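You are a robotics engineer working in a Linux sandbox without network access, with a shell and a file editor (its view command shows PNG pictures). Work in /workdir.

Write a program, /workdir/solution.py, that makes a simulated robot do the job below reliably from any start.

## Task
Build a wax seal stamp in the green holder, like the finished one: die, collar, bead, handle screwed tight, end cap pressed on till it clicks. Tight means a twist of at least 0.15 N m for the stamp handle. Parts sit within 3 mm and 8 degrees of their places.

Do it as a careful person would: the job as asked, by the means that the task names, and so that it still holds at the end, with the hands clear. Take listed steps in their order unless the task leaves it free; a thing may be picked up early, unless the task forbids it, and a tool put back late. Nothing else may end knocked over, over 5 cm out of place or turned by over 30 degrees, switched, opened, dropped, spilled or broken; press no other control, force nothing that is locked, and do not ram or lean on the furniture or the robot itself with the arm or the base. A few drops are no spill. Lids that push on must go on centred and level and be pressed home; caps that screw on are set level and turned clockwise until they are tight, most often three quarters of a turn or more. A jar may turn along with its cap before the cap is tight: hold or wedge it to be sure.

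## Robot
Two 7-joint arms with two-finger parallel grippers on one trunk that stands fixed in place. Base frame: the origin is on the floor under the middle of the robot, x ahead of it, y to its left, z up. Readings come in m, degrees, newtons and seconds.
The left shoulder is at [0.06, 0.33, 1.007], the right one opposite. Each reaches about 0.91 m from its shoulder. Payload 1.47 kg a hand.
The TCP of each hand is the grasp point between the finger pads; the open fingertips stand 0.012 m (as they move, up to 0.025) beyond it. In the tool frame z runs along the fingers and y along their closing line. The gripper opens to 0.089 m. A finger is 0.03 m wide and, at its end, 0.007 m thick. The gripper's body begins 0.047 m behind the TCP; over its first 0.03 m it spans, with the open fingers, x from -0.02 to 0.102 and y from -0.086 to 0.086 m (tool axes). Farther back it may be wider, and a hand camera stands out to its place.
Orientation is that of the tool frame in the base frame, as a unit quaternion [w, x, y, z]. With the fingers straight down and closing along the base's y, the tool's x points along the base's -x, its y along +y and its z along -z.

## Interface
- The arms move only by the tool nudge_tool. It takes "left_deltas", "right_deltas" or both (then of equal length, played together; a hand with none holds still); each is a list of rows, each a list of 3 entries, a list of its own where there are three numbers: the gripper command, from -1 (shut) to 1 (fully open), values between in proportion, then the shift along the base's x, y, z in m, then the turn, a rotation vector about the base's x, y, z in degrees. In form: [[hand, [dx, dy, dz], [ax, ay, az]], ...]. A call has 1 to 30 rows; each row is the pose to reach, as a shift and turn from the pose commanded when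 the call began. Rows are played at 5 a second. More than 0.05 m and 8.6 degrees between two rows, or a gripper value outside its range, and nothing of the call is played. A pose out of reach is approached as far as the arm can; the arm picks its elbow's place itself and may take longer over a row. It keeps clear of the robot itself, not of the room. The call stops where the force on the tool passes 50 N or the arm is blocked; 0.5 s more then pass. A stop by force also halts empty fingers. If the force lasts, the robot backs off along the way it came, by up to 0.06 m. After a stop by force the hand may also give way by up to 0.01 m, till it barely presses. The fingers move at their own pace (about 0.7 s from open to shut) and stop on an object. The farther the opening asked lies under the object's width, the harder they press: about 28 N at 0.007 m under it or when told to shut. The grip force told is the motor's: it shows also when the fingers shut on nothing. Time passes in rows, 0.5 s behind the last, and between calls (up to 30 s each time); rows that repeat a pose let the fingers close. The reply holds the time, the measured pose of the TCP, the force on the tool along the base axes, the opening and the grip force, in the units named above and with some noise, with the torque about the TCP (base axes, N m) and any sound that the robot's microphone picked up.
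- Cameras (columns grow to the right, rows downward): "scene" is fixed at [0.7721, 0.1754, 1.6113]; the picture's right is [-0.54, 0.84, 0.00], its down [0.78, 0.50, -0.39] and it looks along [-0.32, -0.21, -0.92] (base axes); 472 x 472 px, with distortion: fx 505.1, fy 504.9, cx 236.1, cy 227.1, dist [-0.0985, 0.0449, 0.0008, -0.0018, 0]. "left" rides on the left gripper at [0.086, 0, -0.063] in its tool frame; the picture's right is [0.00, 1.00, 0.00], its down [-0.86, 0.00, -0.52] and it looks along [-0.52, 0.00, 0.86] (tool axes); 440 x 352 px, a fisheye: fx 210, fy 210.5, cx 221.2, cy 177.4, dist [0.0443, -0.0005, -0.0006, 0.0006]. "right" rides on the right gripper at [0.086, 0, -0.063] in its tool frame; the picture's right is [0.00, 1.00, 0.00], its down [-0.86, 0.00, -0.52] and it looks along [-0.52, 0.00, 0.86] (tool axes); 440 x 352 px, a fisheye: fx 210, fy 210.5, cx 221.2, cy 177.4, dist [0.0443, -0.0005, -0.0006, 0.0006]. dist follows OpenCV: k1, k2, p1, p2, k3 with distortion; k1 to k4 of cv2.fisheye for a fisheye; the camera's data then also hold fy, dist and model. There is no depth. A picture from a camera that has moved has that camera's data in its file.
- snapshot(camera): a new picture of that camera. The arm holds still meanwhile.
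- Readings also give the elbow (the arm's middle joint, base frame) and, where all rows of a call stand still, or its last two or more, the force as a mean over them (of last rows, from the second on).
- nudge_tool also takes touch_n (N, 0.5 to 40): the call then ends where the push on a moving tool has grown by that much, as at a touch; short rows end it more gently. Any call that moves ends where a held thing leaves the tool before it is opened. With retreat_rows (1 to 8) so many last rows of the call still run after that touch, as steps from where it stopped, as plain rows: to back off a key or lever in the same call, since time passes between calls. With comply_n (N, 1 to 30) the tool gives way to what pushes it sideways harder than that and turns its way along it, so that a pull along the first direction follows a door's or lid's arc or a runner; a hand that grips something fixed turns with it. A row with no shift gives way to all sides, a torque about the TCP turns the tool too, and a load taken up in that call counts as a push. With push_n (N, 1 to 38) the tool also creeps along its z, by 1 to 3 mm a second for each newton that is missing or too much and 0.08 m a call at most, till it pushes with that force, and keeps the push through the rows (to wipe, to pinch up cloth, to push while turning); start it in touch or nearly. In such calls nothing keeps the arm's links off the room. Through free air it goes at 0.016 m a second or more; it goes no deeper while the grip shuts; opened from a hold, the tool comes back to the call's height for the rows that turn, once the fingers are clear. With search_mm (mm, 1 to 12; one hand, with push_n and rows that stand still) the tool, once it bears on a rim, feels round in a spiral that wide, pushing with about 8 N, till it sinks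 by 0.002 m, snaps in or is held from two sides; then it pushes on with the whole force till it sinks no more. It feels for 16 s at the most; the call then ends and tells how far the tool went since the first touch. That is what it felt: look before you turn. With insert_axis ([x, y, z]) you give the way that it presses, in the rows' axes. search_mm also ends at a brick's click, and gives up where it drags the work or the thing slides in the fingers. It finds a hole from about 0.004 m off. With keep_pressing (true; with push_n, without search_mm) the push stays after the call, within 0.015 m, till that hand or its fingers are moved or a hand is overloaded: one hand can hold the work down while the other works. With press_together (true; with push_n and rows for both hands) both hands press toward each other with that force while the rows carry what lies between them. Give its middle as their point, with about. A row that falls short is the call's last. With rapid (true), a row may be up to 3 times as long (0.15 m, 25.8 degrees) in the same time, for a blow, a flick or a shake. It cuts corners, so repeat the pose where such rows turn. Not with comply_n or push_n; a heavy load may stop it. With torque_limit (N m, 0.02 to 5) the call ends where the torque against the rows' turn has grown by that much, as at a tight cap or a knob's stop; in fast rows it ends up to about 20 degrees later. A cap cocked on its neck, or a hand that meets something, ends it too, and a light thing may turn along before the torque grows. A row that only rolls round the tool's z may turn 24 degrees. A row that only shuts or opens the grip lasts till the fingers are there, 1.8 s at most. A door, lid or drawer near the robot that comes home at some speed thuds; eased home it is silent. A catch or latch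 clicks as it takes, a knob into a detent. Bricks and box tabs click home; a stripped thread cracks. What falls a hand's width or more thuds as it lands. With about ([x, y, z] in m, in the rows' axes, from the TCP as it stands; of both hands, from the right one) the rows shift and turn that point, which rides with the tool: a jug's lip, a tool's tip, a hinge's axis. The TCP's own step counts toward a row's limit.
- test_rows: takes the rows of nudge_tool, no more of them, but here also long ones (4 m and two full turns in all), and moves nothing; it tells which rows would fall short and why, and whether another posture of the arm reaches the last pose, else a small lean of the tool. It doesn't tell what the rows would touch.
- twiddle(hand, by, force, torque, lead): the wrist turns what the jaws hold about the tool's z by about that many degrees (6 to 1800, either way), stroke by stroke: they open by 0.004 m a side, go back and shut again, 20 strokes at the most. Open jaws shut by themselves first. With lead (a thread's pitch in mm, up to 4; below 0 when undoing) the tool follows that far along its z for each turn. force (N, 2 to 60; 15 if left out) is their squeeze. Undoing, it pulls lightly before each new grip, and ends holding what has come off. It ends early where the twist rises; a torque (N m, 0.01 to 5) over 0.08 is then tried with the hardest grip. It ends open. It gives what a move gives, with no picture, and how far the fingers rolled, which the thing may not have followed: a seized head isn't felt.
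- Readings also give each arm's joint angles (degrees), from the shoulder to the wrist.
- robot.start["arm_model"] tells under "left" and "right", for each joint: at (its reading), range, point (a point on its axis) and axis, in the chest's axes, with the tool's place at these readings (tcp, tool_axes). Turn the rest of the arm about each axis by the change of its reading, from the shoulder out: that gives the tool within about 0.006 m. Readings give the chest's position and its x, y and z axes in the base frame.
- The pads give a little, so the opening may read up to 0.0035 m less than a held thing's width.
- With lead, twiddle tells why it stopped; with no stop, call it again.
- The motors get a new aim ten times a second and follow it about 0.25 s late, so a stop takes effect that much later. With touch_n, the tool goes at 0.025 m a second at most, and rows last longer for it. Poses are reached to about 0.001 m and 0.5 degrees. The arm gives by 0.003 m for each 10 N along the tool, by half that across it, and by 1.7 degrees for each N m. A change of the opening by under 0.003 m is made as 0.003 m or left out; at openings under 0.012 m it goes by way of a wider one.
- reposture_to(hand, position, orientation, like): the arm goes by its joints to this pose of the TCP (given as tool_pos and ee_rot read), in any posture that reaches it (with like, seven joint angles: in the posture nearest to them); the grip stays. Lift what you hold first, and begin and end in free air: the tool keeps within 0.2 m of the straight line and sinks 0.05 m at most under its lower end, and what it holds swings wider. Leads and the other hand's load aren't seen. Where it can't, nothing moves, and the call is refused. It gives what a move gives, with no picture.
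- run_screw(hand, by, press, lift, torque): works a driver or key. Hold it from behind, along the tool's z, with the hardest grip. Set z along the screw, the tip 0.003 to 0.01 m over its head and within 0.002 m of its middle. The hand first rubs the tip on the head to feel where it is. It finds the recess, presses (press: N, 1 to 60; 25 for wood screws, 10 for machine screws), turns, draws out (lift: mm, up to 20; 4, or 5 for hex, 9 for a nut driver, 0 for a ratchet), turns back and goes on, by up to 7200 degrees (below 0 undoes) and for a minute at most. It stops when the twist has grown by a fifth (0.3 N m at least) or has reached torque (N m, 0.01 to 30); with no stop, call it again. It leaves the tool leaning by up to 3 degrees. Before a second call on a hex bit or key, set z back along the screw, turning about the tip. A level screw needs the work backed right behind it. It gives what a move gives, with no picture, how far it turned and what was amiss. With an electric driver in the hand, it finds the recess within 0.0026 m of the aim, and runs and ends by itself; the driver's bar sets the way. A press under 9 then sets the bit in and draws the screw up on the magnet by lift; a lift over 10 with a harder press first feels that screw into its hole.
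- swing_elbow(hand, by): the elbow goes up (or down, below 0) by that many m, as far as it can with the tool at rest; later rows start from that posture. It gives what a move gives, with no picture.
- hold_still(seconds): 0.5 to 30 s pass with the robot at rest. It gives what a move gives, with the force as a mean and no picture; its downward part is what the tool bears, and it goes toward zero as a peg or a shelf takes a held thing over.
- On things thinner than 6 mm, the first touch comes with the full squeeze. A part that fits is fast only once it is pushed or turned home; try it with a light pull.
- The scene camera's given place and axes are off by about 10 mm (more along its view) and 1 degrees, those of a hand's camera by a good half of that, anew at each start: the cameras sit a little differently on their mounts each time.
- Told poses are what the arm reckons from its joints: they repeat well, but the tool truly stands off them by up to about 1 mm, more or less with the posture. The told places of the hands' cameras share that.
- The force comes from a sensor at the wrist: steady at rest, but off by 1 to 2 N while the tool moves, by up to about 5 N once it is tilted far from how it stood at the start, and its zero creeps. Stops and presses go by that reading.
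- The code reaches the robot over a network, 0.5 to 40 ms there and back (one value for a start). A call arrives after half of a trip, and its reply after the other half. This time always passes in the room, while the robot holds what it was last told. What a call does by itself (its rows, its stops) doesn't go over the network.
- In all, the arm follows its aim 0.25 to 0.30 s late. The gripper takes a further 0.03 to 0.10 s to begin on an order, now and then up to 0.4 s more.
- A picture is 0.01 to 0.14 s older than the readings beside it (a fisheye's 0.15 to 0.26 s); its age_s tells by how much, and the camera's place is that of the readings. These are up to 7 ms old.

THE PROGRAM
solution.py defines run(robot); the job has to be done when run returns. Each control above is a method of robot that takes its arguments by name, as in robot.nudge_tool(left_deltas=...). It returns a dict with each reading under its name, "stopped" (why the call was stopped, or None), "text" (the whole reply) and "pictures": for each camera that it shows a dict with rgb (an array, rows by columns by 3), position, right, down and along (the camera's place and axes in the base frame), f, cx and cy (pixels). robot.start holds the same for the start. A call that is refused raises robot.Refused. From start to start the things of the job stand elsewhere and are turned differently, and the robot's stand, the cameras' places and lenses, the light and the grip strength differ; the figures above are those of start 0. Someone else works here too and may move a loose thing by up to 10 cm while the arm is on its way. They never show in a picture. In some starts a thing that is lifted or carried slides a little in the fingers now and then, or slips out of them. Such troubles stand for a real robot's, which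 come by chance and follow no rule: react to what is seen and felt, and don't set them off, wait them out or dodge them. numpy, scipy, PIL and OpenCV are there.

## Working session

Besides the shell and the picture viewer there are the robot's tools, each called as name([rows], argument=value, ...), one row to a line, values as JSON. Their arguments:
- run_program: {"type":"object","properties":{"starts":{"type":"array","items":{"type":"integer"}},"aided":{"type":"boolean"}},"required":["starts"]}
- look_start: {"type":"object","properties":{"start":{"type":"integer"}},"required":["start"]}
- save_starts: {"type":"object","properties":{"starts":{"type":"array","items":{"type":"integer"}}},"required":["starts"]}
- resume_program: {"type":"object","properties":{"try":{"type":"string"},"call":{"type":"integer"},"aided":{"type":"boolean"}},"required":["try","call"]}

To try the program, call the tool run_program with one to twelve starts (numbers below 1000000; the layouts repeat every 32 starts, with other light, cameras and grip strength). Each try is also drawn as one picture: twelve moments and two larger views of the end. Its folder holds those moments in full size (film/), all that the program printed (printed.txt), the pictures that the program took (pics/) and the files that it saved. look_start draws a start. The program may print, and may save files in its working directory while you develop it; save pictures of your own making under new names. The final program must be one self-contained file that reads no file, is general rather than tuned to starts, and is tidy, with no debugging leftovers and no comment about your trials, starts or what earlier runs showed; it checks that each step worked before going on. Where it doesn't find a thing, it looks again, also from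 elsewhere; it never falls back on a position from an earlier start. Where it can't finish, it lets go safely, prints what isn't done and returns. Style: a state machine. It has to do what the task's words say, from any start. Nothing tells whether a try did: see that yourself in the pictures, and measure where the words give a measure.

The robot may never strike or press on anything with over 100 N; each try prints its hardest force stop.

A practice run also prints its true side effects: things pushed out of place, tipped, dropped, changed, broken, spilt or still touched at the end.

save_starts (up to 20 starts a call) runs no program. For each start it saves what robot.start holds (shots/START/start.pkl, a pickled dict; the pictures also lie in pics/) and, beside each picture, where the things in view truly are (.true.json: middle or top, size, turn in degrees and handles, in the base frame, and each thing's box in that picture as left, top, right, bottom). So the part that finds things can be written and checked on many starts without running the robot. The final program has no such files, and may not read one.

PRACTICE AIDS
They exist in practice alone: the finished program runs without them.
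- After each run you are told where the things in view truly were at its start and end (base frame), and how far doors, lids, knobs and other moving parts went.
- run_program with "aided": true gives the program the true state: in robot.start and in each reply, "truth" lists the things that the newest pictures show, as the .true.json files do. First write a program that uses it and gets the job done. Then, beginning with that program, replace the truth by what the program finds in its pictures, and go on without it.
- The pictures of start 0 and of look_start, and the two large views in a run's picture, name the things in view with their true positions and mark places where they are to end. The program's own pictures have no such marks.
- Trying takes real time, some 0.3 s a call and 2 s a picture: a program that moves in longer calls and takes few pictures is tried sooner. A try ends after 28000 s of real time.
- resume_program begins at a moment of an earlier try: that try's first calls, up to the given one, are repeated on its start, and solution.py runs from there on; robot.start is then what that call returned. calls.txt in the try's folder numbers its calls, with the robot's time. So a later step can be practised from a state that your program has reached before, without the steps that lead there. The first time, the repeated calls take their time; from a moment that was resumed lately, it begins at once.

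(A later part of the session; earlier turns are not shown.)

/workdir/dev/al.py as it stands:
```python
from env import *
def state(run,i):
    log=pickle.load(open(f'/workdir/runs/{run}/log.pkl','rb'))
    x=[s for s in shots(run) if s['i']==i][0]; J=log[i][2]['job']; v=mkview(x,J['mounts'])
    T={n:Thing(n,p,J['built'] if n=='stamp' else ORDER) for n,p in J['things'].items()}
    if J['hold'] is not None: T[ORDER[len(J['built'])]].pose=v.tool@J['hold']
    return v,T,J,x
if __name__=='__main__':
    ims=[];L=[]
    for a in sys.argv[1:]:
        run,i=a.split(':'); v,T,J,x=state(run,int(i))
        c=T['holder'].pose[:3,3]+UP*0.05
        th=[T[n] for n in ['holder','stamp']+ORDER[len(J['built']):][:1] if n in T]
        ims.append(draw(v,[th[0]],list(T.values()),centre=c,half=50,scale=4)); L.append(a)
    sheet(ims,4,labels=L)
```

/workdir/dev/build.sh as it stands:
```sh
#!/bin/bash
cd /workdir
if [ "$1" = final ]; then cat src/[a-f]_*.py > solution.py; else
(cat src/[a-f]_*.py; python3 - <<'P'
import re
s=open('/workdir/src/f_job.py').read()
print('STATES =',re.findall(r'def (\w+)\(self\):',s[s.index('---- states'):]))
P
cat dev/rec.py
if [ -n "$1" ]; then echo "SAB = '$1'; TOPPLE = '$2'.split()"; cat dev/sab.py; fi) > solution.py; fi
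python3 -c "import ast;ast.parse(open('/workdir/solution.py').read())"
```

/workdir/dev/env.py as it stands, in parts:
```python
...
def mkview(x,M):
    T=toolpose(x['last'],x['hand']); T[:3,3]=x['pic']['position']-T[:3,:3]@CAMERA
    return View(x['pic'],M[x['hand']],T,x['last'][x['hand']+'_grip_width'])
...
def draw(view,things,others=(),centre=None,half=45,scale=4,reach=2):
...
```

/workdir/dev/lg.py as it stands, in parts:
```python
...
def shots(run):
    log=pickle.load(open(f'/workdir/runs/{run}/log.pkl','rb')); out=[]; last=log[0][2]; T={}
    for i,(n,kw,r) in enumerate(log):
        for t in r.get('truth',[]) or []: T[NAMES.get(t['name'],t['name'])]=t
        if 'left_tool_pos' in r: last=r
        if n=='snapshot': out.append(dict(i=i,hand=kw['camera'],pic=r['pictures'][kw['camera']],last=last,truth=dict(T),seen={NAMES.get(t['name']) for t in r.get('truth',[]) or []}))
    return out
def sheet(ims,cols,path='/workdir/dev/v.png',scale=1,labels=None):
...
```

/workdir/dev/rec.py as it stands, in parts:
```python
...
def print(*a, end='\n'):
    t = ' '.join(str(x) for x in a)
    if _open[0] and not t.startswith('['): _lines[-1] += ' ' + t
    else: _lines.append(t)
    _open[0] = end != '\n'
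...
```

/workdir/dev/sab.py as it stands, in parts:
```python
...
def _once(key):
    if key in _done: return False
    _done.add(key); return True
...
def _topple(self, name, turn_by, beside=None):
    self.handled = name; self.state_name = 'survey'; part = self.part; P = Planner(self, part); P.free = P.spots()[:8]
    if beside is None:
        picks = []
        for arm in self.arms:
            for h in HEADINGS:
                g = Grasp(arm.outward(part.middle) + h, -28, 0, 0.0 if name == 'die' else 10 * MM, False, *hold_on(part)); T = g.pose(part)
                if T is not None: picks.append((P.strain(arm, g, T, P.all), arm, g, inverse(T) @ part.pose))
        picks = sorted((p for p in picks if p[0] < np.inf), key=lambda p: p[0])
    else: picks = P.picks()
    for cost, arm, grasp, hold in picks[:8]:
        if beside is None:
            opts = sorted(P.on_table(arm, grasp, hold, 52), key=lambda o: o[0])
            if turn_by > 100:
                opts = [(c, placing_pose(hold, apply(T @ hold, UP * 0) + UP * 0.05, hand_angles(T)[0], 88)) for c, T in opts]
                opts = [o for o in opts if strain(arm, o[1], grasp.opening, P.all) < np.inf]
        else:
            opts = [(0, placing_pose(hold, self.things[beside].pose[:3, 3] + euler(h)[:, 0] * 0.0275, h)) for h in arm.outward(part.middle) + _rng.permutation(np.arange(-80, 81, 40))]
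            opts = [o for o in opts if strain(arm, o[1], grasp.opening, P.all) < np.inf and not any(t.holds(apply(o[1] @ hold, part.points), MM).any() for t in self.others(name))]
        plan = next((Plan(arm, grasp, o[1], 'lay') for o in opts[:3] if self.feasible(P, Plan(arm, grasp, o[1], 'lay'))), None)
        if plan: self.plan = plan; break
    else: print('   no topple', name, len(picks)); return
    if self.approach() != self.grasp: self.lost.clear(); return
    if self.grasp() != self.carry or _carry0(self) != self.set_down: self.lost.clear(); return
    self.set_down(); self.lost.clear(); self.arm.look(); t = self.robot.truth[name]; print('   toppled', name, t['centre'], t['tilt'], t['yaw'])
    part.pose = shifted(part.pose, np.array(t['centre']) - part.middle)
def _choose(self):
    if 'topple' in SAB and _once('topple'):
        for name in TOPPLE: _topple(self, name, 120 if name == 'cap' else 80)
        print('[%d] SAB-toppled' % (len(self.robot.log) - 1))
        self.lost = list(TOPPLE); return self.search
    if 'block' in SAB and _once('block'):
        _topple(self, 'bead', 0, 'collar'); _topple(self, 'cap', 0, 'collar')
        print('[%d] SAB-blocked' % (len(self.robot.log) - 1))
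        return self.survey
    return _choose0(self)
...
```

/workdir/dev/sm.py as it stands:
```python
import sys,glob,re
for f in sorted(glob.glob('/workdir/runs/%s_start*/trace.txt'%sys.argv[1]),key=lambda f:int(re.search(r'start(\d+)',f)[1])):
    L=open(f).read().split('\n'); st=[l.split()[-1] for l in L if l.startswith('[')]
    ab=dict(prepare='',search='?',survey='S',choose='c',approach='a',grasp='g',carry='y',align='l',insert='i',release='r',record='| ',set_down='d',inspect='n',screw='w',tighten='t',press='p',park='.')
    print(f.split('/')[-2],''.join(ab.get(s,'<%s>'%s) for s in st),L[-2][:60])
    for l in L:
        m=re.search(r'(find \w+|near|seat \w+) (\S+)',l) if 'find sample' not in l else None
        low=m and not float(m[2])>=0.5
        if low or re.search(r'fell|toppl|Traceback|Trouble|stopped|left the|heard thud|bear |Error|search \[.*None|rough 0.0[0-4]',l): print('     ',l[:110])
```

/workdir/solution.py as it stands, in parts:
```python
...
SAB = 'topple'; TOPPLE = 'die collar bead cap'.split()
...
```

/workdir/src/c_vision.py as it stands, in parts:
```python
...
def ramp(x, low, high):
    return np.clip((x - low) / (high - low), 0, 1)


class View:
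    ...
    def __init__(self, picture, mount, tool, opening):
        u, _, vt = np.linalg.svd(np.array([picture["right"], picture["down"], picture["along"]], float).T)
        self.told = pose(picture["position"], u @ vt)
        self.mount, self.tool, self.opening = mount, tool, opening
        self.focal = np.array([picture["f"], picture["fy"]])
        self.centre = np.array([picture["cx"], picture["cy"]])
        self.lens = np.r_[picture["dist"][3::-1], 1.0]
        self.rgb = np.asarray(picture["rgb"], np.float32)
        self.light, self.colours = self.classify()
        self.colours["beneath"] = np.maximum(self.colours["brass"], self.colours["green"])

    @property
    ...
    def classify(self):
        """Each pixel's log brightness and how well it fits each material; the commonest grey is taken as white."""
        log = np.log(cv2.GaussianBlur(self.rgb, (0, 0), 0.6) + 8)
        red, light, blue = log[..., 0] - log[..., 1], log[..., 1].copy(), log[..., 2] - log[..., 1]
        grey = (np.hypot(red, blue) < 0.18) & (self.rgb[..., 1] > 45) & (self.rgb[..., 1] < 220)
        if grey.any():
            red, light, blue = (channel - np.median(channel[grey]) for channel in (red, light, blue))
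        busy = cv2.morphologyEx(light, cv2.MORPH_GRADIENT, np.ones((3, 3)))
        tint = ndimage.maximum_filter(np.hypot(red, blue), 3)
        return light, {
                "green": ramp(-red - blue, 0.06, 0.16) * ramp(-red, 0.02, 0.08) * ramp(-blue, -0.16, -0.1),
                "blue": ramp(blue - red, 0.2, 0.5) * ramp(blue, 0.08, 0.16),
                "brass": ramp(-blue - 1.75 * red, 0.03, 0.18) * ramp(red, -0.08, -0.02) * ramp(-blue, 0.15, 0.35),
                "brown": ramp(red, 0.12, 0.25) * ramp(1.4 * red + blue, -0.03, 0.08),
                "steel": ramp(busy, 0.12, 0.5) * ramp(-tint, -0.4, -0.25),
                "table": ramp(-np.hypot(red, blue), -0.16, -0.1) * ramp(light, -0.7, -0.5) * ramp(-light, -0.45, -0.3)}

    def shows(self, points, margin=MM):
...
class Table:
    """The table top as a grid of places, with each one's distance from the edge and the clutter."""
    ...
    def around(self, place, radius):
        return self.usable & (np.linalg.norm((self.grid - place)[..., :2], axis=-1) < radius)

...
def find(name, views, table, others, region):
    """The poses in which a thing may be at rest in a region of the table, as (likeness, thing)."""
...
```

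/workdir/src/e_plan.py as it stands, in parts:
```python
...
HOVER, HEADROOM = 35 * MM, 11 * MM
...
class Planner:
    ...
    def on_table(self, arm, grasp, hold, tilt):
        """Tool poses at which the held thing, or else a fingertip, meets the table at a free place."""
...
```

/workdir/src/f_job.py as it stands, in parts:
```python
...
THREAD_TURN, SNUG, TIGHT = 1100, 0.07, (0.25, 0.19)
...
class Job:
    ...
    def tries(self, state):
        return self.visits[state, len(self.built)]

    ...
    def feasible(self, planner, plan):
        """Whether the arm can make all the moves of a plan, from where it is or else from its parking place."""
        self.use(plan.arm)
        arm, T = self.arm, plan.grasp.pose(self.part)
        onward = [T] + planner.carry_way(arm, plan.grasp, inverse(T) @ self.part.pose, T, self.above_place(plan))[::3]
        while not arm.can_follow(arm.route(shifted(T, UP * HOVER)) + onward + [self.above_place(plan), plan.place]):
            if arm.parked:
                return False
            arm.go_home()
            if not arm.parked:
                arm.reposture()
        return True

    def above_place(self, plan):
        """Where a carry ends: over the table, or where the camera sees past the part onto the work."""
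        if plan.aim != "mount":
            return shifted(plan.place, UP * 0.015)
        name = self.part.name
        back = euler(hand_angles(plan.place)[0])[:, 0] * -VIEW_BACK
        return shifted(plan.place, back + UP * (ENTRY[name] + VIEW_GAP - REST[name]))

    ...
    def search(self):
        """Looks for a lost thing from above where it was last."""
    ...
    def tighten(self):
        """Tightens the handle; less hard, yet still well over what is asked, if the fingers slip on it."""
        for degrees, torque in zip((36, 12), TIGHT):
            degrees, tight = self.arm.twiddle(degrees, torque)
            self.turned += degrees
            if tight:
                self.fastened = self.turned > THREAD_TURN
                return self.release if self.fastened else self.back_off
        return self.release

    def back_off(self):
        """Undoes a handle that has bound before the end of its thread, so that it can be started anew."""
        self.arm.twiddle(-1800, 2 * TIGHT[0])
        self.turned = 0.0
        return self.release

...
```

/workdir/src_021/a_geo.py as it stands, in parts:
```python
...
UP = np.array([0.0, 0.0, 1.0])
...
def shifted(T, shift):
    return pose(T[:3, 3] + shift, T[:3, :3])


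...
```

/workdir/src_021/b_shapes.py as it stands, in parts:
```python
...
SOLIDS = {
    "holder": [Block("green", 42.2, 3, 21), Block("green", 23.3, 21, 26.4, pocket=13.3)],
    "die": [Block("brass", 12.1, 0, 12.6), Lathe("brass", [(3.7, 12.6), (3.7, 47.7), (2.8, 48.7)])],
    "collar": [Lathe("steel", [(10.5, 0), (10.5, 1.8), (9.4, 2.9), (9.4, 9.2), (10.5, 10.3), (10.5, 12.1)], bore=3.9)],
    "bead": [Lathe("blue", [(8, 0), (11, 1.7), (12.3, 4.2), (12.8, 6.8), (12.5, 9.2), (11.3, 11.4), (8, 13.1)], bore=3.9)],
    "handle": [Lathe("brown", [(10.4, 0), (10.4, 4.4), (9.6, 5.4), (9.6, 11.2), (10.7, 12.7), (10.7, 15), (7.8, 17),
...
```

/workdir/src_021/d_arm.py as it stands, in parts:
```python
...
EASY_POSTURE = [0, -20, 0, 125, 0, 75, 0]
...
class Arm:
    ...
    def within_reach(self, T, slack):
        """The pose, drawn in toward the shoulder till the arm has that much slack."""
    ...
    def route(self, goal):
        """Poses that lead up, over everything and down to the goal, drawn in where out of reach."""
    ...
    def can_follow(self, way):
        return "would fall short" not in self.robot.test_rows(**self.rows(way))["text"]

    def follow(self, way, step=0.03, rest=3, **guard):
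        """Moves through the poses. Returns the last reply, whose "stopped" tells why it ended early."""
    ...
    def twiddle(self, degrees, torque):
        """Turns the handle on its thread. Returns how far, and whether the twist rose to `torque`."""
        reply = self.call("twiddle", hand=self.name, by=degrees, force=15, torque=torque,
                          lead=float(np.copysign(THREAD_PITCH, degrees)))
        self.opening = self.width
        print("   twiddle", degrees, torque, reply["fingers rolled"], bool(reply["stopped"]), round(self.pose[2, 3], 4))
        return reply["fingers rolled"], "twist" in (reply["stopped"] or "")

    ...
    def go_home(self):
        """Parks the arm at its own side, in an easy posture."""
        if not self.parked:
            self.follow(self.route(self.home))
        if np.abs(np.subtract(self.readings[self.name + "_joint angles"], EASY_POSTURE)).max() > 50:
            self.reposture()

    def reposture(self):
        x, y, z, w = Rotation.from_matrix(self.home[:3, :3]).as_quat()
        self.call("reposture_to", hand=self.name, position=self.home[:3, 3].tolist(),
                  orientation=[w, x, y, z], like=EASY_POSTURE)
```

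```bash
cd /workdir/dev; python3 - <<'E'
from env import *
from al import state
import re
def first(run,pat,st):
    cur=None
    for l in open(f'/workdir/runs/{run}/trace.txt'):
        m=re.match(r'\[(\d+) \d+s\] (\w+)',l)
        if m: cur=(int(m[1]),m[2])
        if re.search(pat,l) and cur[1]==st: return cur[0]
ims=[];L=[]
for run in ('024_start40','024_start42'):
    for st in ('search','inspect'):
        i=first(run,'find die',st); S=[s['i'] for s in shots(run) if s['i']>i][:4]
        _,T2,_,_=state(run,S[3])
        for k in S[:3]:
            v,T,J,x=state(run,k); ims.append(draw(v,[],centre=T2['die'].middle,half=33 if st=='search' else 44,scale=4 if st=='search' else 3)); L.append(f'{run[-7:]} {st}')
for run,n in (('024_start42','collar'),('024_start42','bead'),('024_start46','bead')):
    for x in [s for s in shots(run) if s['truth'][n]['tilt']==0 and s['i']>24 and state(run,s['i'])[2]['handled']==n][:1]+[s for s in shots(run) if s['truth'][n]['tilt']==180 and state(run,s['i'])[2]['handled']==n and state(run,s['i'])[2]['state']=='approach'][:1]:
        v,T,J,_=state(run,x['i']); ims.append(draw(v,[],centre=np.array(x['truth'][n]['centre']),half=33,scale=4)); L.append(f"{n} tilt {x['truth'][n]['tilt']}")
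sheet(ims,6,labels=L)
E
```

```text
(no output)
```

View /workdir/dev/v.png

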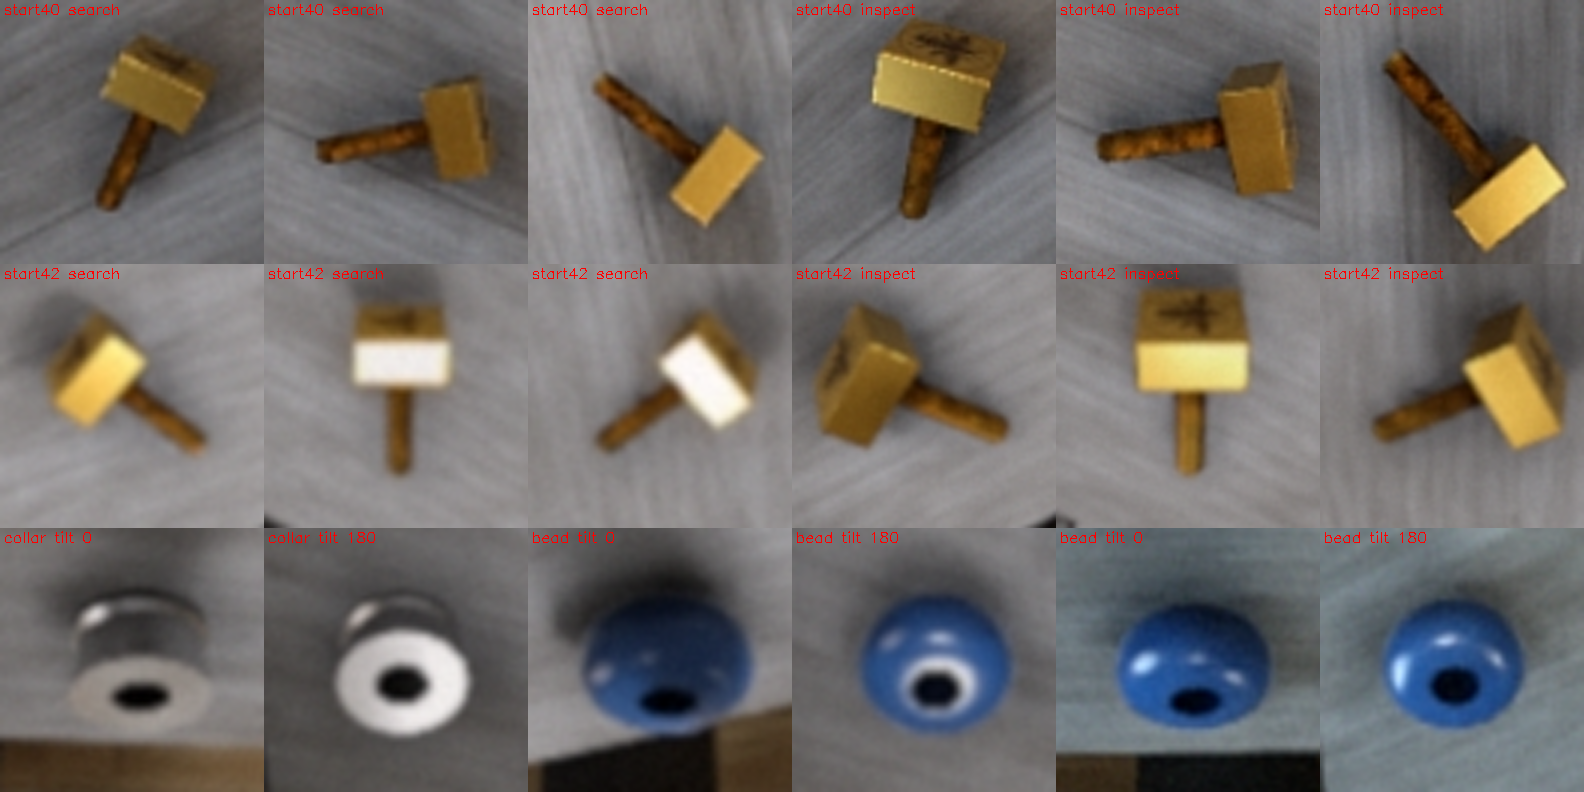

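```bash
cd /workdir; python3 - <<'E'
def sub(f,a,b):
    s=open(f).read(); assert s.count(a)==1,(f,a,s.count(a)); open(f,'w').write(s.replace(a,b))
c='src/c_vision.py'
sub(c,'''        self.colours["beneath"] = np.maximum(self.colours["brass"], self.colours["green"])
''','')
sub(c,'''        return light, {
                "green": ramp(-red - blue, 0.06, 0.16) * ramp(-red, 0.02, 0.08) * ramp(-blue, -0.16, -0.1),
                "blue": ramp(blue - red, 0.2, 0.5) * ramp(blue, 0.08, 0.16),
                "brass": ramp(-blue - 1.75 * red, 0.03, 0.18) * ramp(red, -0.08, -0.02) * ramp(-blue, 0.15, 0.35),
                "brown": ramp(red, 0.12, 0.25) * ramp(1.4 * red + blue, -0.03, 0.08),
                "steel": ramp(busy, 0.12, 0.5) * ramp(-tint, -0.4, -0.25),
                "table": ramp(-np.hypot(red, blue), -0.16, -0.1) * ramp(light, -0.7, -0.5) * ramp(-light, -0.45, -0.3)}
''','''        green = ramp(-red - blue, 0.06, 0.16) * ramp(-red, 0.02, 0.08) * ramp(-blue, -0.16, -0.1)
        brass = ramp(-blue - 1.75 * red, 0.03, 0.18) * ramp(red, -0.08, -0.02) * ramp(-blue, 0.15, 0.35)
        return light, {
            "green": green, "brass": brass, "beneath": np.maximum(brass, green),
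            "polished": np.max([brass, ramp(-blue, 0.4, 0.6), ramp(self.rgb[..., 1], 220, 240)], 0),
            "blue": ramp(blue - red, 0.2, 0.5) * ramp(blue, 0.08, 0.16),
            "brown": ramp(red, 0.12, 0.25) * ramp(1.4 * red + blue, -0.03, 0.08),
            "steel": ramp(busy, 0.12, 0.5) * ramp(-tint, -0.4, -0.25),
            "table": ramp(-np.hypot(red, blue), -0.16, -0.1) * ramp(light, -0.7, -0.5) * ramp(-light, -0.45, -0.3)}
''')
E
cat > dev/dz.py <<'E'
from env import *
from al import state
import re
from multiprocessing import Pool
def events(run):
    cur=None
    for l in open(f'/workdir/runs/{run}/trace.txt'):
        m=re.match(r'\[(\d+) \d+s\] (\w+)',l)
        if m: cur=(int(m[1]),m[2])
        m=re.match(r' +find die (\S+)',l)
        if m and float(m[1])<0.72: yield cur
def one(a):
    run,(i,st)=a; SS=shots(run); S=[s for s in SS if s['i']>i]; n=10 if st=='survey' else 3
    _,T,J,_=state(run,S[n]['i']); V=[mkview(x,J['mounts']) for x in S[:n]]
    tb=Table([mkview(x,J['mounts']) for x in SS[:10]]); out=f'{run} {st:8}'
    for col in ('brass','polished'):
        for s in SOLIDS['die']: s.colour=col
        oth=[t for k,t in T.items() if k not in ('die',)+(('cap','collar') if st=='survey' else ())]
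        F=sorted(find('die',V,tb,oth,tb.usable if st=='survey' else tb.around(T['die'].middle,0.06)),key=lambda f:-f[0])
        out+=' | '+' '.join('%.2f%s%s'%(s,'ULI'[t.lying],'' if np.linalg.norm(t.middle-T['die'].middle)<0.02 else '@') for s,t in F[:3])
    return out
if __name__=='__main__':
    jobs=[(r,e) for r in sys.argv[1:] for e in events(r)]
    with Pool(2) as P:
        for o in P.imap(one,jobs): print(o,flush=True)
E
cd dev; export OMP_NUM_THREADS=1; time python3 dz.py 024_start40 024_start42 024_start46 022_start34 021_start12 021_start13 018_start13 018_start10
```

```text
024_start40 search   | 0.48L 0.42U 0.39L | 0.83L 0.59L 0.43U
024_start40 inspect  | 0.70L 0.43L 0.30U@ | 0.84L 0.50L 0.30U@
024_start40 survey   | 0.50L 0.33L 0.26U@ | 0.78L 0.51L 0.26U@
024_start42 survey   | 0.65U 0.29U@ 0.24L@ | 0.74U 0.29U@ 0.26L@
024_start42 search   | 0.22L | 0.49L 0.32U@ 0.29L
024_start42 survey   | 0.40L 0.39U@ 0.32L | 0.60L 0.42L 0.39U@
024_start46 survey   | 0.72U 0.30L@ 0.28L | 0.72U 0.31L@ 0.28L
022_start34 search   | 0.36L 0.35L 0.27U@ | 0.73L 0.50L 0.37U
022_start34 inspect  | 0.58L 0.36L 0.25U@ | 0.84L 0.49L 0.30U@
021_start12 survey   | 0.51U 0.25U@ | 0.57U 0.28L@ 0.26U@
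021_start13 survey   | 0.62U 0.23L@ | 0.79U 0.29L@ 0.24U@
021_start13 search   | 0.64U 0.26L@ 0.22L | 0.81U 0.34L@ 0.24L
018_start13 survey   | 0.51U 0.22L@ | 0.74U 0.29L@ 0.24U@
018_start10 survey   | 0.68U 0.25U@ 0.22L | 0.74U 0.25U@ 0.22L
real	1m46.140s
user	3m24.758s
sys	0m1.274s
```

```bash
cd /workdir; sed -i 's/"die": \[Block("brass", 12.1, 0, 12.6), Lathe("brass", /"die": [Block("polished", 12.1, 0, 12.6), Lathe("polished", /' src/b_shapes.py; grep -n '"die": \[' src/b_shapes.py
python3 - <<'E'
s=open('/workdir/dev/sab.py').read()
s=s.replace("120 if name == 'cap' else 80","80").replace("P.on_table(arm, grasp, hold, 52)","P.on_table(arm, grasp, hold, 60 if name == 'cap' else 52)")
s=s.replace("_topple(self, 'bead', 0, 'collar'); _topple(self, 'cap', 0, 'collar')","_topple(self, 'bead', 0, 'collar')")
s=s.replace("""    if 'topple' in SAB and _once('topple'):""","""    if 'topple' in SAB and len(self.built) == (4 if TOPPLE == ['cap'] else 0) and _once('topple'):""")
open('/workdir/dev/sab.py','w').write(s)
E
dev/build.sh "topple block bind" "cap"
```

```text
108:    "die": [Block("polished", 12.1, 0, 12.6), Lathe("polished", [(3.7, 12.6), (3.7, 47.7), (2.8, 48.7)])],
```

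run_program(starts=[47,51,54,55], aided=true)

```text
start 47: the program ran to its end; ended at 1688 s after 309 calls; force stops 0; side effects: none; picture: runs/025_start47/film.png
truly, at the start (base frame, m): die holder middle [0.605, -0.119, 0.773], turned 79.0 degrees; square bee die middle [0.652, 0.161, 0.784], turned 153.0 degrees; stamp collar middle [0.726, 0.139, 0.766], turned 54.0 degrees; porcelain bead middle [0.649, 0.059, 0.766], turned -169.0 degrees; stamp handle middle [0.722, 0.043, 0.775], turned 54.0 degrees; brass end cap middle [0.756, -0.131, 0.766], turned -92.0 degrees; finished seal stamp middle [0.69, -0.115, 0.811], turned -100.0 degrees
truly, at the end (base frame, m): die holder middle [0.605, -0.119, 0.773], turned 77.0 degrees; square bee die middle [0.605, -0.119, 0.806], turned 169.0 degrees; stamp collar middle [0.605, -0.119, 0.801], turned -122.0 degrees; porcelain bead middle [0.605, -0.119, 0.813], turned -113.0 degrees; stamp handle middle [0.605, -0.119, 0.852], turned -36.0 degrees; brass end cap middle [0.756, -0.131, 0.766], turned -92.0 degrees
truly, parts that move: black album cover turns from 0 (shut) to 178 (open) degrees: -0 at the start, -0 to -0 on the way, -0 at the end; top check of the blue pad turns from 0 (shut) to 170 (open) degrees: -0 at the start, -0 to -0 on the way, -0 at the end; top check of the purple pad turns from 0 (shut) to 170 (open) degrees: -0 at the start, -0 to -0 on the way, -0 at the end
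Not done: handle, cap

start 51: the program ran to its end; ended at 2067 s after 296 calls; force stops 0; side effects: none; picture: runs/025_start51/film.png
truly, at the start (base frame, m): die holder middle [0.565, 0.115, 0.773], turned -88.0 degrees; square bee die middle [0.55, -0.014, 0.784], turned -136.0 degrees; stamp collar middle [0.609, 0.235, 0.766], turned 44.0 degrees; porcelain bead middle [0.513, -0.081, 0.766], turned 150.0 degrees; stamp handle middle [0.671, 0.028, 0.775], turned 77.0 degrees; brass end cap middle [0.662, 0.121, 0.766], turned 119.0 degrees; finished seal stamp middle [0.64, -0.115, 0.811], turned -100.0 degrees
truly, at the end (base frame, m): die holder middle [0.565, 0.116, 0.773], turned -96.0 degrees; square bee die middle [0.565, 0.116, 0.806], turned -95.0 degrees; stamp collar middle [0.566, 0.115, 0.801], turned 81.0 degrees; porcelain bead middle [0.566, 0.116, 0.813], turned 106.0 degrees; stamp handle middle [0.565, 0.116, 0.852], turned -119.0 degrees; brass end cap middle [0.662, 0.121, 0.766], turned 119.0 degrees; finished seal stamp middle [0.64, -0.115, 0.811], turned -100.0 degrees
truly, parts that move: top check of the blue pad turns from 0 (shut) to 170 (open) degrees: -0 at the start, -0 to -0 on the way, -0 at the end; black album cover turns from 0 (shut) to 178 (open) degrees: -0 at the start, -0 to -0 on the way, -0 at the end; top check of the purple pad turns from 0 (shut) to 170 (open) degrees: -0 at the start, -0 to -0 on the way, -0 at the end
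Not done: handle, cap

start 54: the program ran to its end; ended at 2309 s after 278 calls; force stops 0; side effects: none; picture: runs/025_start54/film.png
truly, at the start (base frame, m): die holder middle [0.696, -0.075, 0.773], turned -67.0 degrees; square bee die middle [0.633, 0.028, 0.784], turned 135.0 degrees; stamp collar middle [0.573, -0.049, 0.766], turned -135.0 degrees; porcelain bead middle [0.741, -0.224, 0.766], turned -78.0 degrees; stamp handle middle [0.674, 0.137, 0.775], turned 20.0 degrees; brass end cap middle [0.573, -0.098, 0.766], turned 169.0 degrees; finished seal stamp middle [0.69, -0.215, 0.811], turned -100.0 degrees
truly, at the end (base frame, m): die holder middle [0.694, -0.077, 0.773], turned -68.0 degrees; square bee die middle [0.694, -0.077, 0.806], turned 114.0 degrees; stamp collar middle [0.695, -0.077, 0.801], turned -155.0 degrees; porcelain bead middle [0.694, -0.078, 0.813], turned -15.0 degrees; stamp handle middle [0.694, -0.077, 0.852], turned -19.0 degrees; brass end cap middle [0.573, -0.098, 0.766], turned 169.0 degrees; finished seal stamp middle [0.69, -0.215, 0.811], turned -100.0 degrees
truly, parts that move: top check of the blue pad turns from 0 (shut) to 170 (open) degrees: -0 at the start, -0 to -0 on the way, -0 at the end; top check of the purple pad turns from 0 (shut) to 170 (open) degrees: -0 at the start, -0 to -0 on the way, -0 at the end; black album cover turns from 0 (shut) to 178 (open) degrees: -0 at the start, -0 to -0 on the way, -0 at the end
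Not done: handle, cap

start 55: the program ran to its end; ended at 2092 s after 281 calls; force stops 0; side effects: none; picture: runs/025_start55/film.png
truly, at the start (base frame, m): die holder middle [0.632, 0.098, 0.773], turned 119.0 degrees; square bee die middle [0.727, 0.191, 0.784], turned 32.0 degrees; stamp collar middle [0.598, -0.074, 0.766], turned -163.0 degrees; porcelain bead middle [0.669, -0.05, 0.766], turned 54.0 degrees; stamp handle middle [0.764, -0.08, 0.775], turned 30.0 degrees; brass end cap middle [0.606, 0.19, 0.766], turned -97.0 degrees; finished seal stamp middle [0.69, -0.115, 0.811], turned -100.0 degrees
truly, at the end (base frame, m): die holder middle [0.632, 0.099, 0.773], turned 118.0 degrees; square bee die middle [0.632, 0.099, 0.806], turned 29.0 degrees; stamp collar middle [0.633, 0.099, 0.801], turned -74.0 degrees; porcelain bead middle [0.633, 0.099, 0.813], turned -1.0 degrees; stamp handle middle [0.632, 0.099, 0.852], turned -133.0 degrees; brass end cap middle [0.606, 0.19, 0.766], turned -97.0 degrees
truly, parts that move: black album cover turns from 0 (shut) to 178 (open) degrees: -0 at the start, -0 to -0 on the way, -0 at the end; top check of the blue pad turns from 0 (shut) to 170 (open) degrees: -0 at the start, -0 to -0 on the way, -0 at the end; top check of the purple pad turns from 0 (shut) to 170 (open) degrees: -0 at the start, -0 to -0 on the way, -0 at the end
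Not done: handle, cap
```

```bash
cd /workdir; python3 dev/sm.py 025 | cut -c1-330
```

```text
025_start47 Sagyd<SAB-blocked>Scagylir| cacagydncagylir| cagylir| cagydncagyliw<SAB-bind>t<back_off>r| cagwt<back_off>r| c<recover>.?| cagwt<back_off>r| c<recover>.?| cagwt<back_off>r| c<recover>.?| cagwt<back_off>r| c<recover>.?S?| cagwt<back_off>r| c<recover>.?| <give_up>. Not done: handle, cap
         toppled bead [0.742, 0.162, 0.766] 0 -89.0
         search [-0.44  1.48] rest -2.3 [-0.2, -1.8, 7.4] None
         near 0.43 [ 0.5 -0.8]
         search [-2.3  -1.42] rest -0.9 [0.2, 0.5, 1.1] stopped in row 3 (right hand): it sank and bears again, or i
      Trouble: the right arm fell short of its way
      Trouble: the right arm fell short of its way
      Trouble: the right arm fell short of its way
      Trouble: the right arm fell short of its way
         find handle 0
      Trouble: the right arm fell short of its way
025_start51 Sagyd<SAB-blocked>Sca?ncagylir| cagylir| cagylir| cagydncagydncagyliw<SAB-bind>t<back_off>r| cagwt<back_off>r| cagwt<back_off>r| cagwt<back_off>r| cagwt<back_off>r| cagwt<back_off>r| cagwt<back_off>r| cagwt<back_off>r| cagwt<back_off>r| cagwt<back_off>r| <give_up>. Not done: handle, cap
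         toppled bead [0.616, 0.213, 0.766] 0 126.0
         near 0.0 [-0.   0.4]
         holder [0.89 3.21] 1.0    seat die 0.0
         search [ 1.39 -0.28] rest 2.4 [-5.3, 3.3, 8.6] None
         stopped: it has come off its thread and is still held
         stopped: it has come off its thread and is still held
025_start54 Sagyd<SAB-blocked>Scagylir| cagylir| cagylir| cagydncagyliw<SAB-bind>t<back_off>r| cagwt<back_off>r| cagwt<back_off>r| cagwt<back_off>r| cagwt<back_off>r| cagwt<back_off>r| cagwt<back_off>r| cagwt<back_off>r| cagwt<back_off>r| cagwt<back_off>r| cagwt<back_off>r| <give_up>. Not done: handle, cap
         toppled bead [0.591, -0.028, 0.766] 0 -24.0
         search [-2.33 -1.24] rest 0.2 [-1.6, 0.1, 0.4] stopped in row 3 (right hand): it sank and bears again, or i
         search [-2.09 -2.87] rest -0.0 [-0.6, 0.0, 0.6] stopped in row 3 (right hand): it sank and bears again, or 
025_start55 Sagyd<SAB-blocked>Scagylir| cagylir| cagylir| cagydncagydncagyliw<SAB-bind>t<back_off>r| cagwt<back_off>r| cagwt<back_off>r| cagwt<back_off>r| cagwt<back_off>r| cagwt<back_off>r| cagwt<back_off>r| cagwt<back_off>r| cagwt<back_off>r| cagwt<back_off>r| <give_up>. Not done: handle, cap
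         toppled bead [0.609, -0.046, 0.766] 0 25.0
         stopped: it has come off its thread and is still held
```

```bash
cd /workdir; for s in 47 51 54; do grep -A60 "SAB-bind" runs/025_start$s/trace.txt | grep "twiddle\|stopp" | head -14| cut -c1-100 | paste -sd' ' | sed 's/  */ /g; s/twiddle/|/g'; done; grep -B3 -A4 -m1 "Trouble" runs/025_start47/trace.txt | cut -c1-200; python3 - <<'E'
import pickle
log=pickle.load(open('/workdir/runs/025_start54/log.pkl','rb'))
for i,(n,kw,r) in enumerate(log):
    if n=='twiddle' and kw['by']<0: print(i,kw,r['text'][:400].replace('\n',' ; '),'...',r['text'][-500:].replace('\n',' ; ')); break
E
```

```text
 | 36 0.25 10.0 True 0.8742 | -1800 0.5 -1030.0 False 0.881 | 540 0.07 540.0 False 0.8751 | 540 0.07 445.0 True 0.8735 | 36 0.25 15.0 True 0.8736 | -1800 0.5 -980.0 False 0.8789 | 540 0.07 540.0 False 0.8762 | 540 0.07 420.0 True 0.8741 | 36 0.25 16.0 True 0.874 | -1800 0.5 -930.0 False 0.8776
 | 36 0.25 9.0 True 0.8744 stopped: it has come off its thread and is still held | -1800 0.5 -310.0 True 0.8803 | 540 0.07 268.0 True 0.8776 | 36 0.25 15.0 True 0.8777 | -1800 0.5 -950.0 False 0.8817 | 540 0.07 540.0 False 0.8767 | 540 0.07 373.0 True 0.8756 | 36 0.25 9.0 True 0.8758 | -1800 0.5 -940.0 False 0.8803 | 540 0.07 540.0 False 0.877 | 540 0.07 319.0 True 0.8767 | 36 0.25 10.0 True 0.8769 | -1800 0.5 -1030.0 False 0.8813
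 | 36 0.25 10.0 True 0.8769 | -1800 0.5 -920.0 False 0.8843 | 540 0.07 540.0 False 0.876 | 540 0.07 354.0 True 0.8756 | 36 0.25 16.0 True 0.8758 | -1800 0.5 -910.0 False 0.8816 | 540 0.07 540.0 False 0.876 | 540 0.07 354.0 True 0.8749 | 36 0.25 10.0 True 0.875 | -1800 0.5 -900.0 False 0.8787 | 540 0.07 540.0 False 0.8759 | 540 0.07 302.0 True 0.8747 | 36 0.25 16.0 True 0.8748 | -1800 0.5 -1010.0 False 0.8803
[172 813s] record
[172 813s] choose
   test: right hand would fall short: row 3, 4, 5, 6, 7, 8, 9, 10, 11, 12, 13 (row 3: joint 7 at its end (1 is at the shoulder); short by 0.0 m and 31.0 degrees; another posture o
Trouble: the right arm fell short of its way
[174 816s] recover
[174 816s] park
[178 825s] search
   holder [0.49 0.08] 0.83 stamp [-0.43  0.03] [0.29]
131 {'hand': 'right', 'by': -1800, 'force': 15, 'torque': 0.5, 'lead': -1.25} clock: 564.9 ; left_tool_pos: [0.4, 0.4205, 1.0286] ; left_ee_rot: [-0.002, 1.0, 0.002, -0.002] ; left_force: [-0.3, -0.1, 0.0] ; left_mean force: [-0.21, -0.1, 0.01] ; left_wrist_torque: [0.01, -0.03, -0.01] ; left_grip_width: 0.0888 ; left_grasp_force: 0.0 ; left_joint angles: [10.2, -26.5, -20.6, 130.3, -9.6, 75.1, -5.6] ; left_elbow: [-0.0219, 0.364, 1.291] ; right_tool_pos: [0.698, -0.0785, 0.884] ; right_ee_rot:  ... 9, 0.364, 1.291] ; right_tool_pos: [0.698, -0.0785, 0.884] ; right_ee_rot: [-0.012, -0.104, 0.995, 0.01] ; right_force: [-0.1, -0.3, 0.5] ; right_mean force: [-0.08, -0.13, 0.35] ; right_wrist_torque: [0.02, -0.01, 0.01] ; right_grip_width: 0.0465 ; right_grasp_force: 0.1 ; right_joint angles: [6.7, 55.3, 30.4, 52.4, -23.6, 78.3, -161.3] ; right_elbow: [0.3219, -0.273, 1.1371] ; chest position: [0.0001, 0.0001, 1.0071] ; chest axes: [[1.0, 0.0, 0.0], [0.0, 1.0, 0.0], [0.0, 0.0, 1.0]] ; fingers rolled: -920.0 ;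 strokes: 6
```

```bash
cd /workdir; python3 - <<'E'
def sub(f,a,b):
    s=open(f).read(); assert s.count(a)==1,(f,a,s.count(a)); open(f,'w').write(s.replace(a,b))
d='src/d_arm.py'; j='src/f_job.py'
sub(d,'''        if not self.parked:
            self.follow(self.route(self.home))
        if np.abs(np.subtract(self.readings[self.name + "_joint angles"], EASY_POSTURE)).max() > 50:
            self.reposture()
''','''        if not self.parked:
            way = self.route(self.home)
            self.follow(way if self.can_follow(way) else [way[0], self.within_reach(shifted(way[0], UP * 0.1), 0.008)])
        if not self.parked or np.abs(np.subtract(self.readings[self.name + "_joint angles"], EASY_POSTURE)).max() > 50:
            self.reposture()
''')
sub(j,'''            if arm.parked:
                return False
            arm.go_home()
            if not arm.parked:
                arm.reposture()
''','''            if arm.parked:
                return False
            arm.go_home()
''')
sub(j,'''                self.fastened = self.turned > THREAD_TURN
''','''                self.fastened = self.turned > THREAD_TURN or self.tries(self.back_off) > 0
''')
sub(j,'''        self.arm.twiddle(-1800, 2 * TIGHT[0])
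        self.turned = 0.0
''','''        degrees, _ = self.arm.twiddle(-(self.turned + 180), 2 * TIGHT[0])
        self.turned = max(0.0, self.turned + degrees)
''')
E
grep -n -A12 "def feasible" src/f_job.py; dev/build.sh "topple" "cap"
```

```text
178:    def feasible(self, planner, plan):
179-        """Whether the arm can make all the moves of a plan, from where it is or else from its parking place."""
180-        self.use(plan.arm)
181-        arm, T = self.arm, plan.grasp.pose(self.part)
182-        onward = [T] + planner.carry_way(arm, plan.grasp, inverse(T) @ self.part.pose, T, self.above_place(plan))[::3]
183-        while not arm.can_follow(arm.route(shifted(T, UP * HOVER)) + onward + [self.above_place(plan), plan.place]):
184-            if arm.parked:
185-                return False
186-            arm.go_home()
187-        return True
188-
189-    def above_place(self, plan):
190-        """Where a carry ends: over the table, or where the camera sees past the part onto the work."""
```

```bash
cd /workdir; python3 - <<'E'
def sub(f,a,b):
    s=open(f).read(); assert s.count(a)==1,(f,a,s.count(a)); open(f,'w').write(s.replace(a,b))
j='src/f_job.py'
sub(j,'''        while not arm.can_follow(arm.route(shifted(T, UP * HOVER)) + onward + [self.above_place(plan), plan.place]):
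            if arm.parked:
                return False
            arm.go_home()
        return True
''','''        for _ in range(1 if arm.parked else 2):
            if arm.can_follow(arm.route(shifted(T, UP * HOVER)) + onward + [self.above_place(plan), plan.place]):
                return True
            arm.go_home()
        return False
''')
E
dev/build.sh "topple" "cap"
```

```text
(no output)
```

run_program(starts=[56,58,59,60,61,63], aided=true)

```text
start 56: the program ran to its end; ended at 635 s after 209 calls; force stops 0; side effects: none; picture: runs/026_start56/film.png
truly, at the start (base frame, m): die holder middle [0.593, -0.033, 0.773], turned 86.0 degrees; square bee die middle [0.605, -0.168, 0.784], turned -6.0 degrees; stamp collar middle [0.599, 0.045, 0.766], turned -50.0 degrees; porcelain bead middle [0.539, -0.222, 0.766], turned -166.0 degrees; stamp handle middle [0.715, -0.097, 0.775], turned 73.0 degrees; brass end cap middle [0.492, 0.062, 0.766], turned 124.0 degrees; finished seal stamp middle [0.64, -0.265, 0.811], turned -100.0 degrees
truly, at the end (base frame, m): die holder middle [0.593, -0.033, 0.773], turned 85.0 degrees; square bee die middle [0.593, -0.034, 0.806], turned -4.0 degrees; stamp collar middle [0.594, -0.034, 0.801], turned -73.0 degrees; porcelain bead middle [0.594, -0.034, 0.813], turned -150.0 degrees; stamp handle middle [0.593, -0.034, 0.849], turned -77.0 degrees; brass end cap middle [0.593, -0.034, 0.878], turned 90.0 degrees; finished seal stamp middle [0.64, -0.265, 0.811], turned -100.0 degrees
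truly, parts that move: red diamond book cover turns from 0 (shut) to 178 (open) degrees: -0 at the start, -0 to -0 on the way, -0 at the end; top check of the blue pad turns from 0 (shut) to 170 (open) degrees: -0 at the start, -0 to -0 on the way, -0 at the end; top check of the purple pad turns from 0 (shut) to 170 (open) degrees: -0 at the start, -0 to -0 on the way, -0 at the end
The stamp is built.

start 58: the program ran to its end; ended at 548 s after 167 calls; force stops 0; side effects: none; picture: runs/026_start58/film.png
truly, at the start (base frame, m): die holder middle [0.547, -0.186, 0.773], turned 116.0 degrees; square bee die middle [0.602, -0.011, 0.784], turned -6.0 degrees; stamp collar middle [0.67, -0.053, 0.766], turned 18.0 degrees; porcelain bead middle [0.624, 0.084, 0.766], turned -22.0 degrees; stamp handle middle [0.725, -0.074, 0.775], turned 113.0 degrees; brass end cap middle [0.61, 0.232, 0.766], turned -72.0 degrees; finished seal stamp middle [0.64, -0.215, 0.811], turned -100.0 degrees
truly, at the end (base frame, m): die holder middle [0.546, -0.187, 0.773], turned 116.0 degrees; square bee die middle [0.546, -0.187, 0.806], turned -63.0 degrees; stamp collar middle [0.547, -0.187, 0.801], turned 26.0 degrees; porcelain bead middle [0.547, -0.187, 0.813], turned -41.0 degrees; stamp handle middle [0.546, -0.187, 0.849], turned 145.0 degrees; brass end cap middle [0.546, -0.187, 0.878], turned -69.0 degrees; finished seal stamp middle [0.64, -0.215, 0.811], turned -100.0 degrees
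truly, parts that move: red diamond book cover turns from 0 (shut) to 178 (open) degrees: -0 at the start, -0 to -0 on the way, -0 at the end; top check of the blue pad turns from 0 (shut) to 170 (open) degrees: -0 at the start, -0 to -0 on the way, -0 at the end; top check of the purple pad turns from 0 (shut) to 170 (open) degrees: -0 at the start, -0 to -0 on the way, -0 at the end
The stamp is built.

start 59: the program ran to its end; ended at 630 s after 198 calls; force stops 0; side effects: none; picture: runs/026_start59/film.png
truly, at the start (base frame, m): die holder middle [0.608, -0.069, 0.773], turned -171.0 degrees; square bee die middle [0.752, -0.186, 0.784], turned -4.0 degrees; stamp collar middle [0.647, 0.031, 0.766], turned 60.0 degrees; porcelain bead middle [0.577, 0.022, 0.766], turned 34.0 degrees; stamp handle middle [0.723, 0.087, 0.775], turned 145.0 degrees; brass end cap middle [0.566, 0.11, 0.766], turned 47.0 degrees; finished seal stamp middle [0.69, -0.165, 0.811], turned -100.0 degrees
truly, at the end (base frame, m): die holder middle [0.607, -0.069, 0.773], turned -173.0 degrees; square bee die middle [0.607, -0.069, 0.806], turned 9.0 degrees; stamp collar middle [0.608, -0.069, 0.801], turned 39.0 degrees; porcelain bead middle [0.608, -0.069, 0.813], turned 41.0 degrees; stamp handle middle [0.607, -0.069, 0.849], turned 67.0 degrees; brass end cap middle [0.607, -0.069, 0.878], turned 132.0 degrees; finished seal stamp middle [0.69, -0.165, 0.811], turned -100.0 degrees
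truly, parts that move: top check of the blue pad turns from 0 (shut) to 170 (open) degrees: -0 at the start, -0 to -0 on the way, -0 at the end; top check of the purple pad turns from 0 (shut) to 170 (open) degrees: -0 at the start, -0 to -0 on the way, -0 at the end; black album cover turns from 0 (shut) to 178 (open) degrees: -0 at the start, -0 to -0 on the way, -0 at the end
The stamp is built.

start 60: the program ran to its end; ended at 535 s after 165 calls; force stops 0; side effects: none; picture: runs/026_start60/film.png
truly, at the start (base frame, m): die holder middle [0.541, -0.256, 0.773], turned 76.0 degrees; square bee die middle [0.691, -0.184, 0.784], turned 72.0 degrees; stamp collar middle [0.732, 0.119, 0.766], turned -47.0 degrees; porcelain bead middle [0.538, 0.017, 0.766], turned 82.0 degrees; stamp handle middle [0.549, -0.102, 0.775], turned 42.0 degrees; brass end cap middle [0.726, -0.093, 0.766], turned 25.0 degrees; finished seal stamp middle [0.64, -0.265, 0.811], turned -100.0 degrees
truly, at the end (base frame, m): die holder middle [0.541, -0.256, 0.773], turned 74.0 degrees; square bee die middle [0.541, -0.256, 0.806], turned 75.0 degrees; stamp collar middle [0.542, -0.256, 0.801], turned -77.0 degrees; porcelain bead middle [0.542, -0.256, 0.813], turned 53.0 degrees; stamp handle middle [0.541, -0.256, 0.849], turned -45.0 degrees; brass end cap middle [0.541, -0.256, 0.878], turned -41.0 degrees; finished seal stamp middle [0.64, -0.265, 0.811], turned -100.0 degrees
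truly, parts that move: red diamond book cover turns from 0 (shut) to 178 (open) degrees: -0 at the start, -0 to -0 on the way, -0 at the end; top check of the blue pad turns from 0 (shut) to 170 (open) degrees: -0 at the start, -0 to -0 on the way, -0 at the end; top check of the purple pad turns from 0 (shut) to 170 (open) degrees: -0 at the start, -0 to -0 on the way, -0 at the end; black album cover turns from 0 (shut) to 178 (open) degrees: -0 at the start, -0 to -0 on the way, -0 at the end
The stamp is built.

start 61: the program ran to its end; ended at 701 s after 228 calls; force stops 0; side effects: none; picture: runs/026_start61/film.png
truly, at the start (base frame, m): die holder middle [0.626, -0.04, 0.773], turned 28.0 degrees; square bee die middle [0.727, 0.004, 0.784], turned 69.0 degrees; stamp collar middle [0.67, 0.139, 0.766], turned 92.0 degrees; porcelain bead middle [0.554, -0.184, 0.766], turned -176.0 degrees; stamp handle middle [0.552, 0.133, 0.775], turned -154.0 degrees; brass end cap middle [0.761, -0.046, 0.766], turned -73.0 degrees; finished seal stamp middle [0.69, -0.215, 0.811], turned -100.0 degrees
truly, at the end (base frame, m): die holder middle [0.625, -0.04, 0.773], turned 26.0 degrees; square bee die middle [0.625, -0.04, 0.806], turned 27.0 degrees; stamp collar middle [0.625, -0.039, 0.801], turned -175.0 degrees; porcelain bead middle [0.626, -0.04, 0.813], turned -167.0 degrees; stamp handle middle [0.625, -0.04, 0.849], turned 113.0 degrees; brass end cap middle [0.625, -0.04, 0.878], turned 20.0 degrees; finished seal stamp middle [0.69, -0.215, 0.811], turned -100.0 degrees
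truly, parts that move: top check of the blue pad turns from 0 (shut) to 170 (open) degrees: -0 at the start, -0 to -0 on the way, -0 at the end; top check of the purple pad turns from 0 (shut) to 170 (open) degrees: -0 at the start, -0 to -0 on the way, -0 at the end
The stamp is built.

start 63: the program ran to its end; ended at 880 s after 319 calls; force stops 0; side effects: none; picture: runs/026_start63/film.png
truly, at the start (base frame, m): die holder middle [0.665, -0.105, 0.773], turned 89.0 degrees; square bee die middle [0.673, 0.045, 0.784], turned -77.0 degrees; stamp collar middle [0.594, 0.044, 0.766], turned 67.0 degrees; porcelain bead middle [0.552, -0.147, 0.766], turned -141.0 degrees; stamp handle middle [0.519, 0.073, 0.775], turned -52.0 degrees; brass end cap middle [0.614, 0.141, 0.766], turned 37.0 degrees; finished seal stamp middle [0.64, -0.215, 0.811], turned -100.0 degrees
truly, at the end (base frame, m): die holder middle [0.665, -0.105, 0.773], turned 89.0 degrees; square bee die middle [0.665, -0.105, 0.806], turned -91.0 degrees; stamp collar middle [0.594, 0.044, 0.766], turned 67.0 degrees; porcelain bead middle [0.552, -0.147, 0.766], turned -141.0 degrees; stamp handle middle [0.519, 0.073, 0.775], turned -52.0 degrees; brass end cap middle [0.614, 0.141, 0.766], turned 37.0 degrees; finished seal stamp middle [0.64, -0.215, 0.811], turned -100.0 degrees
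truly, parts that move: red diamond book cover turns from 0 (shut) to 178 (open) degrees: -0 at the start, -0 to -0 on the way, -0 at the end; top check of the blue pad turns from 0 (shut) to 170 (open) degrees: -0 at the start, -0 to -0 on the way, -0 at the end; top check of the purple pad turns from 0 (shut) to 170 (open) degrees: -0 at the start, -0 to -0 on the way, -0 at the end; black album cover turns from 0 (shut) to 178 (open) degrees: -0 at the start, -0 to -0 on the way, -0 at the end
Not done: collar, bead, handle, cap
```

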